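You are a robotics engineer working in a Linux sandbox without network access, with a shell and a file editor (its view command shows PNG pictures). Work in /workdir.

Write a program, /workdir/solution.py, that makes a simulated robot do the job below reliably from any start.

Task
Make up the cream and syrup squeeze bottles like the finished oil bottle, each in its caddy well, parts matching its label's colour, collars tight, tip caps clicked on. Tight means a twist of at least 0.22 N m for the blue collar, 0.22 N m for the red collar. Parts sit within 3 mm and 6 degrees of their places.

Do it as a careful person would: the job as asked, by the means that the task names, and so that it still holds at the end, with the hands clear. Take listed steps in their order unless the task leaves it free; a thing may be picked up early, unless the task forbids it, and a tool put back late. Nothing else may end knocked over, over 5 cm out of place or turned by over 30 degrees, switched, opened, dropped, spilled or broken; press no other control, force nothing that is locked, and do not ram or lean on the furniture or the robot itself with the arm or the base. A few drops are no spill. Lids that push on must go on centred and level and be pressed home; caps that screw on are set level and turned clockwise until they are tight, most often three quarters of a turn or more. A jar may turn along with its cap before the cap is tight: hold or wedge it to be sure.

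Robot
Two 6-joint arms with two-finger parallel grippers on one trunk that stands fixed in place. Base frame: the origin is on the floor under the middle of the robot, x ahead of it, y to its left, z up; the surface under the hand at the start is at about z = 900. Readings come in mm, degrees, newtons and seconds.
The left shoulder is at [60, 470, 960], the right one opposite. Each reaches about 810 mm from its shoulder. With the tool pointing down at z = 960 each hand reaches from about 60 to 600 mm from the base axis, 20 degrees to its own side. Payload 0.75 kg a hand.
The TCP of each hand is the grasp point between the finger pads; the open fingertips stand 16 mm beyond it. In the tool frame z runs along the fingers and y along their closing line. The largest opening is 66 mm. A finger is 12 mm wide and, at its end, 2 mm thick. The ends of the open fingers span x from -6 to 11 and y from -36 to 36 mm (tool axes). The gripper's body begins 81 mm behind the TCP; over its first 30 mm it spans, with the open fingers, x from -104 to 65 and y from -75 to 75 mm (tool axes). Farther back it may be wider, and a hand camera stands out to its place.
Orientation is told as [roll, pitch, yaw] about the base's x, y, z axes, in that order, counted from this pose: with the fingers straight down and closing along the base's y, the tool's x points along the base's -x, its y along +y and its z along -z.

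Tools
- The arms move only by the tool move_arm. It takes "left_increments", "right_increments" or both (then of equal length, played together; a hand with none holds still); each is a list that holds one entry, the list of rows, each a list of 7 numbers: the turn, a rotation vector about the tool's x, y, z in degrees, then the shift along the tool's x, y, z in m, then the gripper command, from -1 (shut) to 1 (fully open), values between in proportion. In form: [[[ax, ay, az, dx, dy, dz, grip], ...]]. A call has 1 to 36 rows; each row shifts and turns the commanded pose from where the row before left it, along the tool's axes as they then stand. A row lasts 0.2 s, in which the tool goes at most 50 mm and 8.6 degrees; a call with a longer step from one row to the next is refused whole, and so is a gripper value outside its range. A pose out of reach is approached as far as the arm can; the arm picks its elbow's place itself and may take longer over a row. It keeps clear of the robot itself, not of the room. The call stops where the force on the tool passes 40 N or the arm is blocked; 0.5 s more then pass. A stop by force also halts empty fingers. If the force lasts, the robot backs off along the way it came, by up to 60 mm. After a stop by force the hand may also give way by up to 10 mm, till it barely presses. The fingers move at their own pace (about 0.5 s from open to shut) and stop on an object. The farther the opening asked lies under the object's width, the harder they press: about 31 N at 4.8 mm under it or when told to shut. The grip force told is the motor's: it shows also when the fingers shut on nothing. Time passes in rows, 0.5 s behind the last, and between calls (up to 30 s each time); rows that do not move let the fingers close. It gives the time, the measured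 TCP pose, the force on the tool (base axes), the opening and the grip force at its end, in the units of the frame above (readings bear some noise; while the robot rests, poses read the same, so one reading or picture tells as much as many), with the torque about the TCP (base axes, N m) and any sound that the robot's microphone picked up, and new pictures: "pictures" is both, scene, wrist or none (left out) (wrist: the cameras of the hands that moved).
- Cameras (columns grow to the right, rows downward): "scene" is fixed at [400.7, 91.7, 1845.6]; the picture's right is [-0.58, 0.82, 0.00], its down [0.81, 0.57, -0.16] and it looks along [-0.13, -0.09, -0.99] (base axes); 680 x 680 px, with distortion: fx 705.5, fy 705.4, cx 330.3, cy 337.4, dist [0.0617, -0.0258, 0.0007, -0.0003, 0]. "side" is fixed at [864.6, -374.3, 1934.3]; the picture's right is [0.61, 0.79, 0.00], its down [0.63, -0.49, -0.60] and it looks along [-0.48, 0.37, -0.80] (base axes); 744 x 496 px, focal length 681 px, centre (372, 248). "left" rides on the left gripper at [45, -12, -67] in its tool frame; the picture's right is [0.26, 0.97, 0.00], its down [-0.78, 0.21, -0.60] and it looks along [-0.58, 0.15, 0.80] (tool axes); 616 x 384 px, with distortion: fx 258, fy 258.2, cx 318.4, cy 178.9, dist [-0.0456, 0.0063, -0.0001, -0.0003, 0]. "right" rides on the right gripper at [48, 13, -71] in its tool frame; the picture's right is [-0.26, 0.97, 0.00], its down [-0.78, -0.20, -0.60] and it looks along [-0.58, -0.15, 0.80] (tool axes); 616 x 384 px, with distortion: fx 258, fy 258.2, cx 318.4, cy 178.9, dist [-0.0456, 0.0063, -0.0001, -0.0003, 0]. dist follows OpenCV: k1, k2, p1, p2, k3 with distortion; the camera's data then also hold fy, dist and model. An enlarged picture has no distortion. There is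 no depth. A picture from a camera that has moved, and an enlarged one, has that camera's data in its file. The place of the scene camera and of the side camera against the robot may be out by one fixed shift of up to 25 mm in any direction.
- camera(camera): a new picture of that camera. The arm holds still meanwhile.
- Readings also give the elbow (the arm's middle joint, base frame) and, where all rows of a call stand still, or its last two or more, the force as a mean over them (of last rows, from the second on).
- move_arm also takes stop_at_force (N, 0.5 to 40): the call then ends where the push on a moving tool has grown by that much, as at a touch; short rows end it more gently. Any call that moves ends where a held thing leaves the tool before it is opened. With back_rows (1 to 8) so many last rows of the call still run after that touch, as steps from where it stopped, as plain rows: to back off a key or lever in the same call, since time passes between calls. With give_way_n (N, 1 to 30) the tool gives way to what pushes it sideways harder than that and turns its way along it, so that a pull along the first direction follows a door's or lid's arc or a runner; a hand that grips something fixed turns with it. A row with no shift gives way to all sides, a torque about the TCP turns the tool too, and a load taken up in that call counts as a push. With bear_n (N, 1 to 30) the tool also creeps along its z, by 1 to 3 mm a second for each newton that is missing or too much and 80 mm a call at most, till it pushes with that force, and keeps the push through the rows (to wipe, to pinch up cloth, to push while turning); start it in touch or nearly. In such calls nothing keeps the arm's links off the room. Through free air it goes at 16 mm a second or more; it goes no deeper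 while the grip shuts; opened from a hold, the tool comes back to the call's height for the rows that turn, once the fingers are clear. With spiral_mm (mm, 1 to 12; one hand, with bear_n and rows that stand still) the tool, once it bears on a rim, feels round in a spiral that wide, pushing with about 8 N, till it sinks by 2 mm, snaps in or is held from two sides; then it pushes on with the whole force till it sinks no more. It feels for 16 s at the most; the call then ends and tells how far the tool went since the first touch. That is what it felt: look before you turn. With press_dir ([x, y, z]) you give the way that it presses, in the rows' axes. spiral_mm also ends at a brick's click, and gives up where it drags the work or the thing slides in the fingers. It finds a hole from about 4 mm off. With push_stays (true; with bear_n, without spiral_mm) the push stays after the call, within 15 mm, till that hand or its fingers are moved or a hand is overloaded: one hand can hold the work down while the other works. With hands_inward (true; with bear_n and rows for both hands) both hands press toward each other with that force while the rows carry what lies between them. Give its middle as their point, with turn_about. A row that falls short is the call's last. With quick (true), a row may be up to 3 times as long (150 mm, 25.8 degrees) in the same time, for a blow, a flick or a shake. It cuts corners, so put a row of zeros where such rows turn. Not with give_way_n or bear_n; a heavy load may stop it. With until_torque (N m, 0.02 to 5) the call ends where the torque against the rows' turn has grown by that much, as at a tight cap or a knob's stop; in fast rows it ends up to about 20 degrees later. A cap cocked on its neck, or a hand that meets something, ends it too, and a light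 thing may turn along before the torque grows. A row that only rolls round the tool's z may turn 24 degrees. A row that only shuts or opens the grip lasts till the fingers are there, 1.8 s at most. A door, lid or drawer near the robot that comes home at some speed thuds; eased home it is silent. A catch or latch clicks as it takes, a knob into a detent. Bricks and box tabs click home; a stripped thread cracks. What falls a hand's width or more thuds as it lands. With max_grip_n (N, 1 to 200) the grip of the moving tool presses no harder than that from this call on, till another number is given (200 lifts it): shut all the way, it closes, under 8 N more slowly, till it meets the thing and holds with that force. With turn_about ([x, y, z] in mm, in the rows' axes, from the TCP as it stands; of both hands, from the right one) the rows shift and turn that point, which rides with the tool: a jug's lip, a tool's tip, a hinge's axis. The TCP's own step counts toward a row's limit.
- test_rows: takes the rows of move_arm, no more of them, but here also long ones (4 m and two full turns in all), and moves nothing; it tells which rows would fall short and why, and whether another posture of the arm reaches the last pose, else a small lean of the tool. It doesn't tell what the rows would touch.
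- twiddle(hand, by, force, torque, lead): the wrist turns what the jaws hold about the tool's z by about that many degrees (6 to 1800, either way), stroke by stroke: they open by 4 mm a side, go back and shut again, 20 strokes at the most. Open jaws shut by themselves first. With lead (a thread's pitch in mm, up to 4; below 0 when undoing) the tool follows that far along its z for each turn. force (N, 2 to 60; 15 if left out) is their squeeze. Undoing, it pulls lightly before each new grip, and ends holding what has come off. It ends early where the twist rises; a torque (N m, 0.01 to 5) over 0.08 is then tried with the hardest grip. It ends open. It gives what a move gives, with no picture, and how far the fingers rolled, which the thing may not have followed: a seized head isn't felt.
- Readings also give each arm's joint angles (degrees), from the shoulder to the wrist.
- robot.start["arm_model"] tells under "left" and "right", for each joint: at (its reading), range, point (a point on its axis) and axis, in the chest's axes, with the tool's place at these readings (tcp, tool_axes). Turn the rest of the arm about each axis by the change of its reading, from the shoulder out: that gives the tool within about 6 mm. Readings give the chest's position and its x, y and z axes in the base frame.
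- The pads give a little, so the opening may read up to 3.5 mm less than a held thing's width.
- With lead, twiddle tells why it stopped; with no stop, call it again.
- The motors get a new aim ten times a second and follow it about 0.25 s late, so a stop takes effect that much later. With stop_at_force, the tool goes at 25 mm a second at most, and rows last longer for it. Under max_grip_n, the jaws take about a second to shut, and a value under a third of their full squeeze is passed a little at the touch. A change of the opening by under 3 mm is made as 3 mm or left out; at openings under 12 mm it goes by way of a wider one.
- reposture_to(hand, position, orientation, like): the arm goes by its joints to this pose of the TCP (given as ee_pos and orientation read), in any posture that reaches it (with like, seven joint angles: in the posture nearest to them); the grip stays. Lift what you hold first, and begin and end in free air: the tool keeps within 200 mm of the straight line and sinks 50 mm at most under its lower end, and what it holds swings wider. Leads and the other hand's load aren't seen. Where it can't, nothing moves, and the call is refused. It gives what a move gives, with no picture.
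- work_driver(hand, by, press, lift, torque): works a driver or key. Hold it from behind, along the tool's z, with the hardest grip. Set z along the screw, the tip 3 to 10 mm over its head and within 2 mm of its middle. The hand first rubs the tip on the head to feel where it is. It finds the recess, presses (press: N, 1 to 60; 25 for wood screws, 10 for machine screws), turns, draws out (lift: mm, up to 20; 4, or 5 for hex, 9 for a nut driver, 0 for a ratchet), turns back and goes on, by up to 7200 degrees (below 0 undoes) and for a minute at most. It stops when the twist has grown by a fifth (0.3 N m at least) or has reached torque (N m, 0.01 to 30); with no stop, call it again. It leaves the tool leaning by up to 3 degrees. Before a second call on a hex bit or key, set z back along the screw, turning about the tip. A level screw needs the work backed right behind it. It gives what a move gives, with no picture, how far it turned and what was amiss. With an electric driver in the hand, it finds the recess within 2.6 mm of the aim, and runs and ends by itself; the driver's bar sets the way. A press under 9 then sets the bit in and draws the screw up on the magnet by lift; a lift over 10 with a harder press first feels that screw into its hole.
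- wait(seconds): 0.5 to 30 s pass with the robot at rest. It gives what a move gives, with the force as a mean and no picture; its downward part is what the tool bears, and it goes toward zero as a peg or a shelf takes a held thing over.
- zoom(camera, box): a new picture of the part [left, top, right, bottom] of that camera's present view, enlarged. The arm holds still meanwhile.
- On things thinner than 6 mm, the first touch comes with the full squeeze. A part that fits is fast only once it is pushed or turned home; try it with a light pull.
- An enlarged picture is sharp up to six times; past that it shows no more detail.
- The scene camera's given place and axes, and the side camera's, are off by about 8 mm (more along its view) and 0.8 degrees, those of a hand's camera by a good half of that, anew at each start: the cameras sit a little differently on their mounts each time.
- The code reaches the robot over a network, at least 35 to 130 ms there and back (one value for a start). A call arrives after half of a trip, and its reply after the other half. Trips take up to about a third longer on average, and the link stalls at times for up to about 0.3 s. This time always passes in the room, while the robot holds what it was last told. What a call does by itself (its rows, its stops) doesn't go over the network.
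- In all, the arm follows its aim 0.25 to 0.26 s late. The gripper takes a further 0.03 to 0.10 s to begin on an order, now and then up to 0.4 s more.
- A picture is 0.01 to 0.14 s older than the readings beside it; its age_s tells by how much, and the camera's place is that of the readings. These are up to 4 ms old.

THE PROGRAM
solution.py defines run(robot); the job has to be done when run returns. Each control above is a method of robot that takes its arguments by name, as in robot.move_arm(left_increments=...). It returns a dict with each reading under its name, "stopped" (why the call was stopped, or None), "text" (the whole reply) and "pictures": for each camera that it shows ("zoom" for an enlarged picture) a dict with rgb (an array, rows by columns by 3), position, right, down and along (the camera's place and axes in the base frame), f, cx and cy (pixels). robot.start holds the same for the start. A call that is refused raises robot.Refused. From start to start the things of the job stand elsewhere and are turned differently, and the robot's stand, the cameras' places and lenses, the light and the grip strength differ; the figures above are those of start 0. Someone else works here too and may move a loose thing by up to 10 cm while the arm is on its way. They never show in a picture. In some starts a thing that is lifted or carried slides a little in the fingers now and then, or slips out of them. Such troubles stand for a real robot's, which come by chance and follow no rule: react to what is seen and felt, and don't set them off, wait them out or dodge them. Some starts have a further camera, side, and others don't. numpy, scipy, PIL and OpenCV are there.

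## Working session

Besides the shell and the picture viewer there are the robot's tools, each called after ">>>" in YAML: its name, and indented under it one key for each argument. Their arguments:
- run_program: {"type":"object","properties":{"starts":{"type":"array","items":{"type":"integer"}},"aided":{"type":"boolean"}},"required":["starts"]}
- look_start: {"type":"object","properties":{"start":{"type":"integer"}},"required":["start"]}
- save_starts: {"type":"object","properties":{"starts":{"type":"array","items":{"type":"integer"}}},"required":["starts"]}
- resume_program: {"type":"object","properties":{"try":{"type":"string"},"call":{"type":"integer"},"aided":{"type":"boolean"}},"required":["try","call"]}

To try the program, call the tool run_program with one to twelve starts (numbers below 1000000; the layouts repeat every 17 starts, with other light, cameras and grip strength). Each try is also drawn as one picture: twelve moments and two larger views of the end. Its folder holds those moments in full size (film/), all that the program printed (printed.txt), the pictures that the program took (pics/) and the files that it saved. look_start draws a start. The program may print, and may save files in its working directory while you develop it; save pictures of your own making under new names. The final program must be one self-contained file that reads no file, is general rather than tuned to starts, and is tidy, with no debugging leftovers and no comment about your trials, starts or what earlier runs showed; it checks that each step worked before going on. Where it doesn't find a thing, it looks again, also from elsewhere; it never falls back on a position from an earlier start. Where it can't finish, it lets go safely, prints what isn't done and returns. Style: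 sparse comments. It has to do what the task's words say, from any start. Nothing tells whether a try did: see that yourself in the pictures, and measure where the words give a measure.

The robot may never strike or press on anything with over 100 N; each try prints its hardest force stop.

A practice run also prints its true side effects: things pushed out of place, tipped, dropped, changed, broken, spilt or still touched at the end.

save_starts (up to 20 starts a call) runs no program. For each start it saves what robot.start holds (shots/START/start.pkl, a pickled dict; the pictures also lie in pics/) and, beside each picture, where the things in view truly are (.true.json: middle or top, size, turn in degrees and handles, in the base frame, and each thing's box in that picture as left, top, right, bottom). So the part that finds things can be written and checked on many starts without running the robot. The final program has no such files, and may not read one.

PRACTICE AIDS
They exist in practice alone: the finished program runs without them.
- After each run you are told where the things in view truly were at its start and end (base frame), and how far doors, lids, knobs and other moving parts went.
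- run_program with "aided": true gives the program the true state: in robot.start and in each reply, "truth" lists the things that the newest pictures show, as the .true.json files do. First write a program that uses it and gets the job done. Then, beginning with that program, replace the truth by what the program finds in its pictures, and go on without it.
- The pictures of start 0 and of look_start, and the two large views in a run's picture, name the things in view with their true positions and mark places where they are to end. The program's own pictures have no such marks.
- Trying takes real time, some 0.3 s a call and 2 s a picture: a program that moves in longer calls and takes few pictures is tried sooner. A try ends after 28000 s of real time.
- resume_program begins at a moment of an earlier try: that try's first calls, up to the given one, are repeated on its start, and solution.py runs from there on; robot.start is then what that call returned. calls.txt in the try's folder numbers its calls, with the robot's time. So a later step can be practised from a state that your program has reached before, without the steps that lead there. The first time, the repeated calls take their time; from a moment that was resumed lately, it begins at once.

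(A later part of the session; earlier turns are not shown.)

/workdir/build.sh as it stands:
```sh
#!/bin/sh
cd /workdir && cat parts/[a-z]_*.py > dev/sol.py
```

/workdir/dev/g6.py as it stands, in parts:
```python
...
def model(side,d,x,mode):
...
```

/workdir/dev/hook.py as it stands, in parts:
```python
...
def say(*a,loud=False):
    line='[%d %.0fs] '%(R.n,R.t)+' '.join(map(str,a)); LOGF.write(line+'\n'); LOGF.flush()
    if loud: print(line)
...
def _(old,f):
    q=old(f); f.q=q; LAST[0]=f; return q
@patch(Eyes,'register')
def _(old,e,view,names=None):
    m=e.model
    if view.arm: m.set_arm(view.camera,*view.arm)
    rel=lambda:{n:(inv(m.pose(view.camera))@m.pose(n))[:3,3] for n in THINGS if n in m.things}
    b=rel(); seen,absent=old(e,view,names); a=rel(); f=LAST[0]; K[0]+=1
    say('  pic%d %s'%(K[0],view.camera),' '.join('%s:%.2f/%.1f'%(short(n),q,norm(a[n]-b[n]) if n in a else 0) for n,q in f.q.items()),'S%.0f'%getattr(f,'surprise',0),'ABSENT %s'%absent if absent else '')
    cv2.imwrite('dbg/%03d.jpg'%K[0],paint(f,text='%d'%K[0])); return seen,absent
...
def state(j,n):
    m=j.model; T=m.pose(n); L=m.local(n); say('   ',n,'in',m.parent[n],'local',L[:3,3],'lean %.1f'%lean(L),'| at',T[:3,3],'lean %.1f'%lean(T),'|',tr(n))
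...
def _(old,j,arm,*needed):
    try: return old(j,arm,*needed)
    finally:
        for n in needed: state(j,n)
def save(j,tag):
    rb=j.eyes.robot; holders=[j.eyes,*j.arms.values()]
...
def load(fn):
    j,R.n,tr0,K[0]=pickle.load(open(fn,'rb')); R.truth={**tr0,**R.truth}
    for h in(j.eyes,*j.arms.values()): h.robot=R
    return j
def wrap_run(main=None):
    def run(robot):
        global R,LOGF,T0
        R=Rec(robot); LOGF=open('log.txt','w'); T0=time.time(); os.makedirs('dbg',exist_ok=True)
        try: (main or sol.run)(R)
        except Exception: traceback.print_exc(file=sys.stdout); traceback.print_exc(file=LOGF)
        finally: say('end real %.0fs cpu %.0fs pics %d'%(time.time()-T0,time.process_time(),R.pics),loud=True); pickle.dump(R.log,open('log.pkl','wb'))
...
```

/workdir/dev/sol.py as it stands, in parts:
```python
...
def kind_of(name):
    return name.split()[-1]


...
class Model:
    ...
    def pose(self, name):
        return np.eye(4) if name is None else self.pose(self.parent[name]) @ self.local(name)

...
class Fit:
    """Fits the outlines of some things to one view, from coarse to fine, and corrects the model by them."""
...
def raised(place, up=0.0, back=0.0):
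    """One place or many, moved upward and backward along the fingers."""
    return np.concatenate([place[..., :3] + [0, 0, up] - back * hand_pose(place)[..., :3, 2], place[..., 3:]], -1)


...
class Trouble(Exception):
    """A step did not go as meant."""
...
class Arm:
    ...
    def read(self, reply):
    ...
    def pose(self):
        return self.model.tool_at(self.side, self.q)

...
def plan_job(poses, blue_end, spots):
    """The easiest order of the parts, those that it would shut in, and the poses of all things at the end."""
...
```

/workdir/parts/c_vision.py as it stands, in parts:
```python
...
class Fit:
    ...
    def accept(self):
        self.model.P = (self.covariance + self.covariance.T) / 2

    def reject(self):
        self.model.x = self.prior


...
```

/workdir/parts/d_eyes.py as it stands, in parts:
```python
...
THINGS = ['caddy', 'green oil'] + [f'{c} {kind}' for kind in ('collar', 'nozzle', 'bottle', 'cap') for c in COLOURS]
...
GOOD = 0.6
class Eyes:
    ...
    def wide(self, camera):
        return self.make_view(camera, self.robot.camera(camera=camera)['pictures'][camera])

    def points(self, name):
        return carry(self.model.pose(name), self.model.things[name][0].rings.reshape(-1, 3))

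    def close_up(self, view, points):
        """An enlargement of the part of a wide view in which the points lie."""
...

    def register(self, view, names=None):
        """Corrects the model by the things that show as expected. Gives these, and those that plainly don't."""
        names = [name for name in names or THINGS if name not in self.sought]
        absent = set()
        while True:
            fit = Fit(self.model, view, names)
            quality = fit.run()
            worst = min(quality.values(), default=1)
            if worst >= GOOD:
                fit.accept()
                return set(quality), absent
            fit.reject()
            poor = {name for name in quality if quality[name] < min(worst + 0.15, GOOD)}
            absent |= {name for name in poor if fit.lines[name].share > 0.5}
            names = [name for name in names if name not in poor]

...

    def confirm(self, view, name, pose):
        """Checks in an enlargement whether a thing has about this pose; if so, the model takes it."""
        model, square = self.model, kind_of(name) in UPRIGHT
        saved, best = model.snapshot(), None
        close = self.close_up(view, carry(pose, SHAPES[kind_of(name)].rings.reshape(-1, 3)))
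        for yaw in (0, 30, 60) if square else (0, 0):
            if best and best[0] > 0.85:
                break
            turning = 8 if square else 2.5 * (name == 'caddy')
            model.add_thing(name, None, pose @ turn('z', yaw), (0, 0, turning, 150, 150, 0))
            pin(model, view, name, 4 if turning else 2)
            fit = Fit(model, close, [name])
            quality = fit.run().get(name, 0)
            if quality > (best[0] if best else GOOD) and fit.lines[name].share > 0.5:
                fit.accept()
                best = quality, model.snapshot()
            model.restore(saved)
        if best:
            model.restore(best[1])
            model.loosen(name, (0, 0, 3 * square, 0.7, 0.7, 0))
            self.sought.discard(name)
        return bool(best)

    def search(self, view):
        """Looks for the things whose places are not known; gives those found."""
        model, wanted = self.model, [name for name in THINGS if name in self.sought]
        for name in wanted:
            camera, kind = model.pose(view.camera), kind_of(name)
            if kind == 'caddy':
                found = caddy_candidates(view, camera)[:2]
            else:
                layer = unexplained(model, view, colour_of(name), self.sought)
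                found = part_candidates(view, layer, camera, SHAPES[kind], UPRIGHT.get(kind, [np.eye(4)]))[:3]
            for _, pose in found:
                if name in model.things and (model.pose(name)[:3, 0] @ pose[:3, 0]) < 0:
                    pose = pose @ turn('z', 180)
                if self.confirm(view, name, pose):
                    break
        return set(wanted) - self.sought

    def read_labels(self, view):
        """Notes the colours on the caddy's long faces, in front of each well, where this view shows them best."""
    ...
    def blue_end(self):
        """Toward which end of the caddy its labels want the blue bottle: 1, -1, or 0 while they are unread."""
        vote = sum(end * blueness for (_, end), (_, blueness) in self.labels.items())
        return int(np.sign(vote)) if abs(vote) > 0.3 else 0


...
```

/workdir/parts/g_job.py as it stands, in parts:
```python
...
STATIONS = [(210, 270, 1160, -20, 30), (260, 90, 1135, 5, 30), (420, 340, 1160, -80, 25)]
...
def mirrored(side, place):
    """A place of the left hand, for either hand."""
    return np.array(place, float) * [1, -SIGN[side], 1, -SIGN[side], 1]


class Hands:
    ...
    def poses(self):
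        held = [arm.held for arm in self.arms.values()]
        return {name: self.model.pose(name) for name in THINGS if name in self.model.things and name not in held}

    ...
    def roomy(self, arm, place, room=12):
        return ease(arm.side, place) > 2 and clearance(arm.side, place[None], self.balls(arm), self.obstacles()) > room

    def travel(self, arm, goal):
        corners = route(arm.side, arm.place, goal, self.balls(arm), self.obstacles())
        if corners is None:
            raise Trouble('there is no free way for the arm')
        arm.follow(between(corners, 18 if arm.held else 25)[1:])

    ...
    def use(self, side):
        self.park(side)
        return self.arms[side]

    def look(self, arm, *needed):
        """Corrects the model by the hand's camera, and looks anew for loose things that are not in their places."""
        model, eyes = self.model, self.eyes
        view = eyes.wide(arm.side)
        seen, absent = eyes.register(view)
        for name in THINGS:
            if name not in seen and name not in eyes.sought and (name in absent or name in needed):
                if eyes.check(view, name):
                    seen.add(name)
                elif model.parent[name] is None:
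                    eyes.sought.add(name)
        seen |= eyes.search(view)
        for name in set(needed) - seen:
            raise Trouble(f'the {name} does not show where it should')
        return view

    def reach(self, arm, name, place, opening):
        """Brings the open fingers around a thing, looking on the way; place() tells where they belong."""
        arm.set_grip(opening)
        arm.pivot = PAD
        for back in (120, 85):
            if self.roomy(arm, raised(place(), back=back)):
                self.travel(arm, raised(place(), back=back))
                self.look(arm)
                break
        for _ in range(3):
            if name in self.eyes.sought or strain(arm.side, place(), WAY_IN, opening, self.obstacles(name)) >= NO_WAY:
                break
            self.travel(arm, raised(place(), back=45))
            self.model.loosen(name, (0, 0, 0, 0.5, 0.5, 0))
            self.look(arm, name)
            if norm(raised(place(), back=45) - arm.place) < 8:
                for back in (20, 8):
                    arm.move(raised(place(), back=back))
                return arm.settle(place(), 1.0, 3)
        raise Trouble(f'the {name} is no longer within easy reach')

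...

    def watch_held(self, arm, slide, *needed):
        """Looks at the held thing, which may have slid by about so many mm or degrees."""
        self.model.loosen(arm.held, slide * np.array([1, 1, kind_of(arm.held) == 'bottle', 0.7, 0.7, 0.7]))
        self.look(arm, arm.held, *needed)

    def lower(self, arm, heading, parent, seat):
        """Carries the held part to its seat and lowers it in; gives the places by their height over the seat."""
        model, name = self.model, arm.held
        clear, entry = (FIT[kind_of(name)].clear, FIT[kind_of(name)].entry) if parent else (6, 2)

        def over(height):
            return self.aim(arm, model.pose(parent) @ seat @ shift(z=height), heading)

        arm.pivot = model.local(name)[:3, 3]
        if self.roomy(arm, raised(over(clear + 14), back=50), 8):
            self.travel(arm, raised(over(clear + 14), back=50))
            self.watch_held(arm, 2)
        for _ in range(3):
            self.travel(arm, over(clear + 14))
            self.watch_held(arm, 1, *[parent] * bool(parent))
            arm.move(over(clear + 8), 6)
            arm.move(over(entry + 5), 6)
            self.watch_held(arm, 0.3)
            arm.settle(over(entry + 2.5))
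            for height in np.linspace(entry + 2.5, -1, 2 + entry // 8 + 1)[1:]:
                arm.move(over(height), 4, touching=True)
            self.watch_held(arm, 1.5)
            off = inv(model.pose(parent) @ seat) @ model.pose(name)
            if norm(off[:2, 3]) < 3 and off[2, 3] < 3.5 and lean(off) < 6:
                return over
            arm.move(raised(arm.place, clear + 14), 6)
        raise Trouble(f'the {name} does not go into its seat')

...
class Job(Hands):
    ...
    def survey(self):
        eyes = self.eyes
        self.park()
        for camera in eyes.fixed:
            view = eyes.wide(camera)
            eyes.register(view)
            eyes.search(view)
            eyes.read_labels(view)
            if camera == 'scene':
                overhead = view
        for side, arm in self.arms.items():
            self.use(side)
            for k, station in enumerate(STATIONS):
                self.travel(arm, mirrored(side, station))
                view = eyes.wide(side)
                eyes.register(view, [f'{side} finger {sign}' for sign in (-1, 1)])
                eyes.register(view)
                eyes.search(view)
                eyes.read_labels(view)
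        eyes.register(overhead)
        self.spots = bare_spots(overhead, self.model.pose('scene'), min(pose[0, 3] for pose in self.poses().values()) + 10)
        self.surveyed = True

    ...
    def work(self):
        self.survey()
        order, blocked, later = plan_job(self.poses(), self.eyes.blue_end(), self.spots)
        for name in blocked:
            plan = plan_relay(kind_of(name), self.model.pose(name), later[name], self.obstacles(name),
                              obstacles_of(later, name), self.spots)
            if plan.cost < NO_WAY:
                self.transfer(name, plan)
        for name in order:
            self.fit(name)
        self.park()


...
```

>>> run_program:
  starts: [0]
  aided: true

```text
start 0: the program ran to its end; ended at 106 s after 46 calls; force stops 0; side effects: syrup squeezer is still touched; syrup squeezer does not stay where it was left; picture: runs/014_start0/film.png
truly, at the start (base frame, mm): stone caddy middle [427.0, 89.0, 918.0], turned -88.0 degrees; cream squeeze bottle middle [511.0, 235.0, 962.0], turned -95.0 degrees; blue nozzle middle [326.0, 41.0, 925.0], turned -17.0 degrees; syrup squeeze bottle middle [525.0, 105.0, 962.0], turned 109.0 degrees; red nozzle middle [312.0, -114.0, 925.0], turned 118.0 degrees; blue collar middle [383.0, 305.0, 908.0], turned -10.0 degrees; blue tip cap middle [427.0, -110.0, 909.0], turned 159.0 degrees; red collar middle [330.0, -53.0, 908.0], turned -76.0 degrees; red tip cap middle [319.0, 187.0, 909.0], turned -82.0 degrees; finished oil bottle middle [465.0, 342.0, 985.0], turned -96.0 degrees; top baking cabinet drawer middle [477.0, -170.0, 779.0], slid to 0.0 (shut 0.0, open 475.0); mug middle [660.0, 140.0, 947.0], turned 110.0 degrees
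truly, at the end (base frame, mm): stone caddy middle [427.0, 89.0, 918.0], turned -88.0 degrees; cream squeeze bottle middle [511.0, 235.0, 962.0], turned -95.0 degrees; blue nozzle middle [326.0, 41.0, 925.0], turned -17.0 degrees; syrup squeeze bottle middle [429.0, 41.0, 1010.0], turned 92.0 degrees; red nozzle middle [312.0, -114.0, 925.0], turned 118.0 degrees; blue collar middle [383.0, 305.0, 908.0], turned -10.0 degrees; blue tip cap middle [427.0, -110.0, 909.0], turned 159.0 degrees; red collar middle [330.0, -53.0, 908.0], turned -76.0 degrees; red tip cap middle [319.0, 187.0, 909.0], turned -82.0 degrees; mug middle [660.0, 140.0, 947.0], turned 110.0 degrees; tongs middle [686.0, 30.0, 915.0], turned 0.0 degrees; finished oil bottle middle [465.0, 342.0, 985.0], turned -96.0 degrees; top baking cabinet drawer middle [477.0, -170.0, 779.0], slid to 0.0 (shut 0.0, open 475.0); toaster oven door middle [797.0, -211.0, 1043.0], turned to -0.0 degrees (shut 0.0, open 88.0)
truly, parts that move: top baking cabinet drawer slides from 0 (shut) to 475 (open) mm: 0 at the start, 0 to 0 on the way, 0 at the end; toaster oven temperature dial turns from 0 (shut) to 270 (open) degrees: 0 at the start, 0 to 0 on the way, 0 at the end; toaster oven timer dial turns from 0 (shut) to 270 (open) degrees: 0 at the start, 0 to 0 on the way, 0 at the end; toaster oven door turns from 0 (shut) to 88 (open) degrees: -0 at the start, -0 to -0 on the way, -0 at the end; dial turns from 0 (shut) to 355 (open) degrees: 0 at the start, 0 to 0 on the way, 0 at the end
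e,lambda *a,**k:f(old,*a,**k))
                                                          ~^^^^^^^^^^^^
  File "/workdir/dev/hook.py", line 65, in _
    save(j,nm+' '+' '.join(x if isinstance(x,str) else str({p:(round(float(v),1) if isinstance(v,float) else v.height if p=='grip' else v[:2,3] if isinstance(v,np.ndarray) else v) for p,v in vars(x).items()}) if hasattr(x,'cost') else '' for x in a)); return old(j,*a,**k)
                                                                                                                                                                                                                                                                   ~~~^^^^^^^^^^
  File "/workdir/dev/sol.py", line 1416, in fit
    self.transfer(name, plan)
    ~~~~~~~~~~~~~^^^^^^^^^^^^
  File "/workdir/dev/hook.py", line 26, in <lambda>
    old=getattr(cls,name); setattr(cls,name,lambda *a,**k:f(old,*a,**k))
                                                          ~^^^^^^^^^^^^
  File "/workdir/dev/hook.py", line 65, in _
    save(j,nm+' '+' '.join(x if isinstance(x,str) else str({p:(round(float(v),1) if isinstance(v,float) else v.height if p=='grip' else v[:2,3] if isinstance(v,np.ndarray) else v) for p,v in vars(x).items()}) if hasattr(x,'cost') else '' for x in a)); return old(j,*a,**k)
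                                                                                                                                                                                                                                                                   ~~~^^^^^^^^^^
  File "/workdir/dev/sol.py", line 1396, in transfer
    over = self.lower(arm, plan.put, parent, seat)
  File "/workdir/dev/sol.py", line 1286, in lower
    self.watch_held(arm, 1, *[parent] * bool(parent))
    ~~~~~~~~~~~~~~~^^^^^^^^^^^^^^^^^^^^^^^^^^^^^^^^^^
  File "/workdir/dev/sol.py", line 1270, in watch_held
    self.look(arm, arm.held, *needed)
    ~~~~~~~~~^^^^^^^^^^^^^^^^^^^^^^^^
  File "/workdir/dev/hook.py", line 26, in <lambda>
    old=getattr(cls,name); setattr(cls,name,lambda *a,**k:f(old,*a,**k))
                                                          ~^^^^^^^^^^^^
  File "/workdir/dev/hook.py", line 52, in _
    try: return old(j,arm,*needed)
                ~~~^^^^^^^^^^^^^^^
  File "/workdir/dev/sol.py", line 1221, in look
    raise Trouble(f'the {name} does not show where it should')
sol.Trouble: the caddy does not show where it should
[46 102s] end real 146s cpu 54s pics 30
```

```bash
cd /workdir; cat runs/014_start0/log.txt | cut -c1-200 | head -120
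```

```text
[0 0s] == survey  (checkpoint 0) real 0s cpu 2s pics 4
[1 4s]     l 13 [ 230.  450. 1160.    0.   10.] miss [-0.9  0.2  0.5] turn 0.5 F [ 3.6 -1.5  2.7] Tz 0.02 w66.0 --+++- 
[2 8s]     r 15 [ 230. -450. 1160.   -0.   10.] miss [ 1.   0.6 -0.2] turn 0.4 F [4.7 3.3 5.7] Tz -0.04 w66.0 --+++- 
[3 8s]   pic1 scene  S0 
[4 8s]   pic2 confirm scene caddy [428. 114. 900.] True 0.85
[5 8s]   pic3 confirm scene green oil [465.17 363.99 900.  ] True 0.37
[6 8s]   pic4 confirm scene blue collar [384.8  316.71 900.  ] True 0.72
[7 8s]   pic5 confirm scene red collar [337.42 -44.18 900.  ] True 0.96
[8 8s]   pic6 confirm scene blue nozzle [331.43  50.6  900.  ] True 1.00
[9 8s]   pic7 confirm scene red nozzle [ 319.65 -103.99  900.  ] True 0.99
[10 8s]   pic8 confirm scene red bottle [529.07 117.19 900.  ] True 0.94
[11 8s]   pic9 confirm scene blue cap [433.29 -99.53 900.  ] True 1.00
[12 8s]   pic10 confirm scene red cap [321.92 195.81 900.  ] True 1.00
[13 8s]   pic11 side ccad:0.99/22.1 goil:0.95/25.5 bcol:0.97/24.5 rcol:1.00/19.8 bnoz:1.00/21.3 rnoz:0.97/19.3 rbot:0.87/23.0 bcap:1.00/20.0 rcap:1.00/22.7 S6 
[14 8s]   pic12 confirm side blue bottle [516.22 240.34 900.  ] True 0.89
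[15 26s]     l 8 [ 210.  270. 1160.  -20.   30.] miss [ 1.3 -0.5  1.6] turn 0.5 F [-1.   4.9 -4. ] Tz 0.05 w66.0 ++---+ 
[16 26s]   pic13 left l-1:0.66/0.0 l1:0.91/0.0 S6 
[16 26s]   pic14 left ccad:0.99/36.4 goil:0.82/39.1 bcol:0.96/36.0 rcol:1.00/35.8 bnoz:0.97/35.2 rnoz:0.91/36.7 bbot:0.90/39.4 rbot:0.79/39.0 bcap:1.00/37.0 rcap:1.00/34.5 S9 
[17 33s]     l 8 [ 260.   90. 1135.    5.   30.] miss [-0.44  1.07 -1.6 ] turn 0.3 F [-1.4  6.9 -3.7] Tz -0.06 w66.0 ++--++ 
[18 33s]   pic15 left l-1:0.81/0.0 l1:0.89/0.0 S0 
[18 33s]   pic16 left ccad:0.99/2.8 goil:0.90/3.0 bcol:0.90/2.9 bbot:0.91/3.0 rbot:0.77/3.1 bcap:1.00/2.6 rcap:1.00/2.9 S6 
[19 39s]     l 18 [ 420.  340. 1160.  -80.   25.] miss [1.86 0.06 3.14] turn 0.4 F [-8.6  0.4 -6.8] Tz 0.15 w66.0 -+-++- 
[20 39s]   pic17 left l-1:0.89/0.0 l1:0.81/0.0 S1 
[20 39s]   pic18 left ccad:0.99/1.9 goil:0.91/1.5 bnoz:0.94/1.9 bbot:0.97/1.4 rbot:0.88/1.9 bcap:1.00/2.5 rcap:1.00/1.8 S4 
[21 45s]     l 17 [ 230.  450. 1160.    0.   10.] miss [ 0.1   0.9  -1.78] turn 0.7 F [ 5.5 -1.2  5.2] Tz -0.05 w66.0 --+-++ 
[22 48s]     r 8 [ 210. -270. 1160.   20.   30.] miss [ 0.2 -1.8  2.5] turn 0.4 F [-0.5 -4.9 -3.6] Tz -0.06 w66.0 ++---+ 
[23 48s]   pic19 right r-1:0.82/0.0 r1:0.77/0.0 S5 
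[23 48s]   pic20 right ccad:1.00/9.6 rcol:1.00/8.0 bnoz:0.86/7.1 rnoz:0.99/7.9 bcap:1.00/11.3 rcap:1.00/6.2 S4 
[24 54s]     r 8 [ 260.  -90. 1135.   -5.   30.] miss [1.31 1.43 0.99] turn 0.5 F [ -2.  -11.8  -8.3] Tz 0.14 w66.0 ++--++ 
[25 54s]   pic21 right r-1:1.00/0.0 r1:0.92/0.0 S0 
[25 54s]   pic22 right ccad:0.95/1.9 bbot:0.91/1.9 rbot:0.84/2.1 bcap:1.00/2.2 S2 
[26 61s]     r 18 [ 420. -340. 1160.   80.   25.] miss [-0.37  0.5   0.16] turn 0.3 F [-9.6 -0.5 -9.2] Tz -0.12 w66.0 -+-++- 
[27 61s]   pic23 right r-1:0.87/0.0 r1:0.92/0.0 S0 
[27 61s]   pic24 right ccad:0.97/2.2 goil:0.91/3.1 bcol:0.82/3.1 rcol:1.00/1.9 rnoz:0.97/1.8 bbot:0.82/2.6 rbot:0.92/2.1 bcap:0.90/1.5 rcap:1.00/2.8 S1 
[27 61s]   pic25 scene ccad:0.96/1.2 goil:0.75/1.2 bcol:0.94/1.2 rcol:0.98/1.2 bnoz:0.97/1.2 rnoz:0.95/1.2 bbot:0.69/1.2 rbot:0.86/1.3 bcap:1.00/1.3 rcap:1.00/1.2 S16 
[27 61s] == fit red bottle (checkpoint 27) real 97s cpu 43s pics 22
[27 61s] == transfer red bottle {'cost': 1.6, 'side': 'left', 'grip': 78.5, 'tilt': 35.0, 'take': -69.8, 'put': -87.3, 'spot': None} (checkpoint 27) real 97s cpu 43s pics 22
[28 78s]     r 17 [ 230. -450. 1160.   -0.   10.] miss [ 0.08  0.33 -3.05] turn 0.6 F [ 4.9 -1.4  6.9] Tz 0.06 w66.0 --+-++ 
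[30 84s]     l 16 [ 498.1  179.7 1086.3  -69.8   35. ] miss [ 0.35 -0.65  1.87] turn 0.5 F [-10.1   4.2  -5.6] Tz 0.13 w66.0 -+-++- 
[31 84s]   pic26 left ccad:1.00/0.6 rcol:1.00/0.6 rnoz:0.96/0.6 rbot:0.93/0.6 bcap:1.00/0.6 S1 
[32 86s]     l 4 [ 513.3  139.3 1024.8  -69.9   35. ] miss [-0.04  1.6  -0.53] turn 0.3 F [-8.8  6.2 -2.5] Tz -0.14 w66.0 ++-+-- 
[33 86s]   pic27 left ccad:0.95/0.2 rcol:0.91/0.4 rnoz:0.80/0.4 rbot:0.91/0.3 bcap:1.00/0.3 S2 
[33 86s]     red bottle in None local [523.8  110.66 900.  ] lean 0.0 | at [523.8  110.66 900.  ] lean 0.0 | true [525.0, 105.0] z900.0 yaw 109 tilt 0
[34 88s]     l 3 [ 518.3  126.  1004.3  -70.1   35. ] miss [-0.56 -0.98 -1.66] turn 0.3 F [-5.6  4.7 -0.2] Tz -0.13 w66.0 ++-+-- 
[35 90s]     l 2 [520.6 119.5 994.5 -70.1  35. ] miss [-0.36 -1.24  0.88] turn 0.2 F [-8.   5.3 -1.3] Tz -0.07 w66.0 ++-+-- 
[36 91s]     l 1 [522.2 115.2 988.  -70.1  35. ] miss [-0.26  0.34  1.17] turn 0.2 F [-10.8   6.2  -1.5] Tz -0.14 w66.0 ++-+-+ 
[38 94s]     l 5 [ 522.2  115.2 1013.   -70.1   35. ] miss [1.05 0.1  9.31] turn 1.1 F [ 4.3 -2.9 -6.9] Tz 0.10 w46.8 ----++ 
[39 94s]   pic28 left ccad:0.97/0.4 rcol:0.89/0.5 rnoz:0.90/0.5 rbot:0.88/0.7 bcap:1.00/0.4 S3 
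[39 94s]     red bottle in left tool local [48.29  0.13 72.79] lean 144.4 | at [520.96 113.63 916.36] lean 1.5 | true [523.0, 106.0] z916.0 yaw 109 tilt 1
[40 99s]     l 10 [ 426.4   78.3 1078.   -87.1   35.6] miss [-2.17  0.8  -1.01] turn 0.5 F [ 9.3 -6.8 -0.8] Tz 0.15 w46.8 +-+++- 
[41 99s]   pic29 left rcol:0.95/0.8 rnoz:0.95/0.8 rbot:0.88/0.1 S2 
[41 99s]     red bottle in left tool local [48.43  0.18 72.71] lean 144.3 | at [428.42  74.9  991.62] lean 0.6 | true [429.0, 69.0] z991.0 yaw 93 tilt 0
[42 102s]     l 3 [ 427.6   49.2 1037.3  -87.3   35.7] miss [ 0.05 -0.76  0.39] turn 0.2 F [-0.7  1.   0.5] Tz -0.12 w46.8 ++++-- 
[43 102s]   pic30 left rcol:0.97/0.4 rnoz:0.97/0.4 rbot:0.89/0.1 S1 
[44 102s]   pic31 left  S0 
[45 102s]   pic32 confirm left caddy [392. -15. 900.] False 0.18
[46 102s]   pic33 confirm left caddy [326. -87. 900.] False 0.24
[46 102s] TROUBLE the caddy does not show where it should
[46 102s]     red bottle in left tool local [48.45  0.1  72.7 ] lean 144.3 | at [428.12  46.98 949.45] lean 0.2 | true [429.0, 41.0] z948.0 yaw 92 tilt 1
[46 102s]     caddy in None local [425.7  94.2 900. ] lean 0.0 | at [425.7  94.2 900. ] lean 0.0 | true [427.0, 89.0] z900.0 yaw -88 tilt 0
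Traceback (most recent call last):
  File "/workdir/dev/hook.py", line 77, in run
    try: (main or sol.run)(R)
         ~~~~~~~~~~~~~~~~~^^^
  File "/workdir/dev/sol.py", line 1435, in run
    Job(robot).work()
    ~~~~~~~~~~~~~~~^^
  File "/workdir/dev/sol.py", line 1430, in work
    self.fit(name)
    ~~~~~~~~^^^^^^
  File "/workdir/dev/hook.py", line 26, in <lambda>
    old=getattr(cls,name); setattr(cls,name,lambda *a,**k:f(old,*a,**k))
                                                          ~^^^^^^^^^^^^
  File "/workdir/dev/hook.py", line 65, in _
    save(j,nm+' '+' '.join(x if isinstance(x,str) else str({p:(round(float(v),1) if isinstance(v,float) else v.height if p=='grip' else v[:2,3] if isinstance(v,np.ndarray) else v) for p,v in vars(x).i
                                                                                                                                                                                                        
  File "/workdir/dev/sol.py", line 1416, in fit
    self.transfer(name, plan)
    ~~~~~~~~~~~~~^^^^^^^^^^^^
  File "/workdir/dev/hook.py", line 26, in <lambda>
    old=getattr(cls,name); setattr(cls,name,lambda *a,**k:f(old,*a,**k))
                                                          ~^^^^^^^^^^^^
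  File "/workdir/dev/hook.py", line 65, in _
    save(j,nm+' '+' '.join(x if isinstance(x,str) else str({p:(round(float(v),1) if isinstance(v,float) else v.height if p=='grip' else v[:2,3] if isinstance(v,np.ndarray) else v) for p,v in vars(x).i
                                                                                                                                                                                                        
  File "/workdir/dev/sol.py", line 1396, in transfer
    over = self.lower(arm, plan.put, parent, seat)
  File "/workdir/dev/sol.py", line 1286, in lower
    self.watch_held(arm, 1, *[parent] * bool(parent))
    ~~~~~~~~~~~~~~~^^^^^^^^^^^^^^^^^^^^^^^^^^^^^^^^^^
  File "/workdir/dev/sol.py", line 1270, in watch_held
    self.look(arm, arm.held, *needed)
    ~~~~~~~~~^^^^^^^^^^^^^^^^^^^^^^^^
  File "/workdir/dev/hook.py", line 26, in <lambda>
    old=getattr(cls,name); setattr(cls,name,lambda *a,**k:f(old,*a,**k))
                                                          ~^^^^^^^^^^^^
  File "/workdir/dev/hook.py", line 52, in _
    try: return old(j,arm,*needed)
                ~~~^^^^^^^^^^^^^^^
  File "/workdir/dev/sol.py", line 1221, in look
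    raise Trouble(f'the {name} does not show where it should')
sol.Trouble: the caddy does not show where it should
[46 102s] end real 146s cpu 54s pics 30
```

```bash
cd /workdir; python3 - <<'E'
p='/workdir/parts/d_eyes.py'; s=open(p).read()
a=s.index("    def register(self"); b=s.index("    def confirm(self")
s=s[:a]+'''    def register(self, view, names):
        """Corrects the model by the things that show as expected. Gives these, and how exposed the others are."""
        failed = {}
        while True:
            fit = Fit(self.model, view, [name for name in names if name not in failed])
            quality = fit.run()
            worst = min(quality.values(), default=1)
            if worst >= GOOD:
                fit.accept()
                return set(quality), failed
            fit.reject()
            failed.update({name: fit.lines[name].share for name in quality if quality[name] < min(worst + 0.15, GOOD)})

    def check(self, view, name):
        """Whether a thing shows as expected in an enlargement."""
        return name in self.register(self.close_up(view, self.points(name)), [name])[0]

    def look(self, camera, *watched):
        """Corrects the model by a new picture and looks for what is missing; gives the things seen.

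        The arms may hide things from the fixed cameras, so only a hand's camera makes a place doubtful.
        """
        view = self.view = self.wide(camera)
        seen, failed = self.register(view, [name for name in THINGS if name not in self.sought])
        for name, share in failed.items():
            if view.arm and (share > 0.5 or name in watched):
                (seen if self.check(view, name) else self.sought).add(name)
        seen |= self.search(view)
        self.read_labels(view)
        return seen

'''+s[b:]
s=s.replace('''            camera, kind = model.pose(view.camera), kind_of(name)
            if kind == 'caddy':
''','''            camera, kind = model.pose(view.camera), kind_of(name)
            if name in model.things and self.register(view, [name])[0]:
                self.sought.discard(name)
                continue
            if kind == 'caddy':
''')
open(p,'w').write(s)

p='/workdir/parts/g_job.py'; s=open(p).read()
a=s.index("    def look(self, arm"); b=s.index("    def reach(self")
s=s[:a]+'''    def look(self, arm, name, *watched):
        if name not in self.eyes.look(arm.side, name, *watched):
            raise Trouble(f'the {name} does not show where it should')
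        for other in self.eyes.sought.intersection(watched):
            raise Trouble(f'the {other} has been moved')

'''+s[b:]
s=s.replace("                self.look(arm)\n","                self.eyes.look(arm.side, name)\n")
s=s.replace('''        if self.roomy(arm, raised(over(clear + 14), back=50), 8):
            self.travel(arm, raised(over(clear + 14), back=50))
            self.watch_held(arm, 2)
''','''        for back in (110, 80, 50):
            place = raised(over(clear + 20), back=back)
            place[2] = over(clear + 20)[2]
            if self.roomy(arm, place, 10):
                self.travel(arm, place)
                self.watch_held(arm, 2, parent)
                break
''')
s=s.replace("self.watch_held(arm, 1, *[parent] * bool(parent))","self.watch_held(arm, 1, parent)")
s=s.replace("def watch_held(self, arm, slide, *needed):","def watch_held(self, arm, slide, *watched):").replace("self.look(arm, arm.held, *needed)","self.look(arm, arm.held, *watched)")
a=s.index("        for camera in eyes.fixed:"); b=s.index("        self.spots = bare")
s=s[:a]+'''        for camera in eyes.fixed[::-1]:
            eyes.look(camera)
        overhead = eyes.view
        for side, arm in self.arms.items():
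            self.use(side)
            for k, station in enumerate(STATIONS):
                self.travel(arm, mirrored(side, station))
                eyes.look(side)
                eyes.register(eyes.view, [f'{side} finger {sign}' for sign in (-1, 1)])
        eyes.register(overhead, set(THINGS) - eyes.sought)
'''+s[b:]
s=s.replace("for camera in eyes.fixed[::-1]:\n            eyes.look(camera)\n        overhead = eyes.view\n","eyes.look('scene')\n        overhead = eyes.view\n        for camera in eyes.fixed[1:]:\n            eyes.look(camera)\n")
s=s.replace('''        self.survey()
        order, blocked, later = plan_job(self.poses(), self.eyes.blue_end(), self.spots)
        for name in blocked:
''','''        blocked = []
        if not self.surveyed:
            self.survey()
        if not getattr(self, 'order', None):
            self.order, blocked, later = plan_job(self.poses(), self.eyes.blue_end(), self.spots)
        for name in blocked:
''').replace("        for name in order:\n            self.fit(name)","        for name in self.order:\n            if name not in self.done:\n                self.fit(name)")
open(p,'w').write(s)

p='/workdir/dev/hook.py'; s=open(p).read()
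s=s.replace("def _(old,e,view,names=None):","def _(old,e,view,names):").replace("'ABSENT %s'%absent if absent else ''","'FAILED %s'%{n:round(float(v),2) for n,v in absent.items()} if absent else ''")
s=s.replace("        for n in needed: state(j,n)","        for n in needed:\n            if n: state(j,n)")
s=s.replace("except Exception: traceback.print_exc(file=sys.stdout); traceback.print_exc(file=LOGF)","except Exception as e: say('CRASH',repr(e),[(f.name,f.lineno) for f in traceback.extract_tb(e.__traceback__) if not f.filename.endswith('hook.py') or f is traceback.extract_tb(e.__traceback__)[-1]],loud=True)")
s+='''
def resume(fn):
    return wrap_run(lambda r: load(fn).work())
'''
open(p,'w').write(s)
E
./build.sh; cat > tools/res.sh <<'E'
#!/bin/sh
# res.sh [checkpoint file]: point solution.py at the dev build
if [ -n "$1" ]; then echo "import sys; sys.path.insert(0,'/workdir/dev')
import hook
run=hook.resume('/workdir/runs/$1')" > /workdir/solution.py
else echo "import sys; sys.path.insert(0,'/workdir/dev')
import hook
run=hook.wrap_run()" > /workdir/solution.py; fi
/workdir/build.sh
E
chmod +x tools/res.sh; tools/res.sh 014_start0/ck_27.pkl; sed -n 25,30p runs/014_start0/calls.txt | cut -c1-150
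```

```text
25 54.6 s camera
26 60.6 s move_arm
27 60.6 s camera
28 78.1 s move_arm
29 78.8 s move_arm
30 83.7 s move_arm
```

>>> resume_program:
  try: "014_start0"
  call: 27
  aided: true

```text
start 0: the program ran to its end; ended at 1024 s after 773 calls; force stops 0; side effects: none; picture: runs/015_start0/film.png
truly, at the start (base frame, mm): stone caddy middle [427.0, 89.0, 918.0], turned -88.0 degrees; cream squeeze bottle middle [511.0, 235.0, 962.0], turned -95.0 degrees; blue nozzle middle [326.0, 41.0, 925.0], turned -17.0 degrees; syrup squeeze bottle middle [525.0, 105.0, 962.0], turned 109.0 degrees; red nozzle middle [312.0, -114.0, 925.0], turned 118.0 degrees; blue collar middle [383.0, 305.0, 908.0], turned -10.0 degrees; blue tip cap middle [427.0, -110.0, 909.0], turned 159.0 degrees; red collar middle [330.0, -53.0, 908.0], turned -76.0 degrees; red tip cap middle [319.0, 187.0, 909.0], turned -82.0 degrees; finished oil bottle middle [465.0, 342.0, 985.0], turned -96.0 degrees; top baking cabinet drawer middle [477.0, -170.0, 779.0], slid to 0.0 (shut 0.0, open 475.0); mug middle [660.0, 140.0, 947.0], turned 110.0 degrees
truly, at the end (base frame, mm): stone caddy middle [427.0, 89.0, 918.0], turned -88.0 degrees; cream squeeze bottle middle [426.0, 137.0, 970.0], turned -178.0 degrees; blue nozzle middle [426.0, 137.0, 1048.0], turned -4.0 degrees; syrup squeeze bottle middle [428.0, 41.0, 970.0], turned 92.0 degrees; red nozzle middle [428.0, 42.0, 1048.0], turned 124.0 degrees; blue collar middle [426.0, 137.0, 1029.0], turned -61.0 degrees; blue tip cap middle [426.0, 137.0, 1069.0], turned 155.0 degrees; red collar middle [428.0, 41.0, 1029.0], turned -75.0 degrees; red tip cap middle [428.0, 41.0, 1070.0], turned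 -84.0 degrees; finished oil bottle middle [465.0, 342.0, 985.0], turned -96.0 degrees; steel vanilla cup middle [615.0, 482.0, 953.0], turned -90.0 degrees
truly, parts that move: top baking cabinet drawer slides from 0 (shut) to 475 (open) mm: 0 at the start, 0 to 0 on the way, 0 at the end; toaster oven timer dial turns from 0 (shut) to 270 (open) degrees: 0 at the start, 0 to 0 on the way, 0 at the end; toaster oven door turns from 0 (shut) to 88 (open) degrees: -0 at the start, -0 to -0 on the way, -0 at the end; dial turns from 0 (shut) to 355 (open) degrees: 0 at the start, 0 to 0 on the way, 0 at the end; second baking cabinet drawer slides from 0 (shut) to 475 (open) mm: 0 at the start, 0 to 0 on the way, 0 at the end
[800 1024s] end real 1498s cpu 123s pics 94
```

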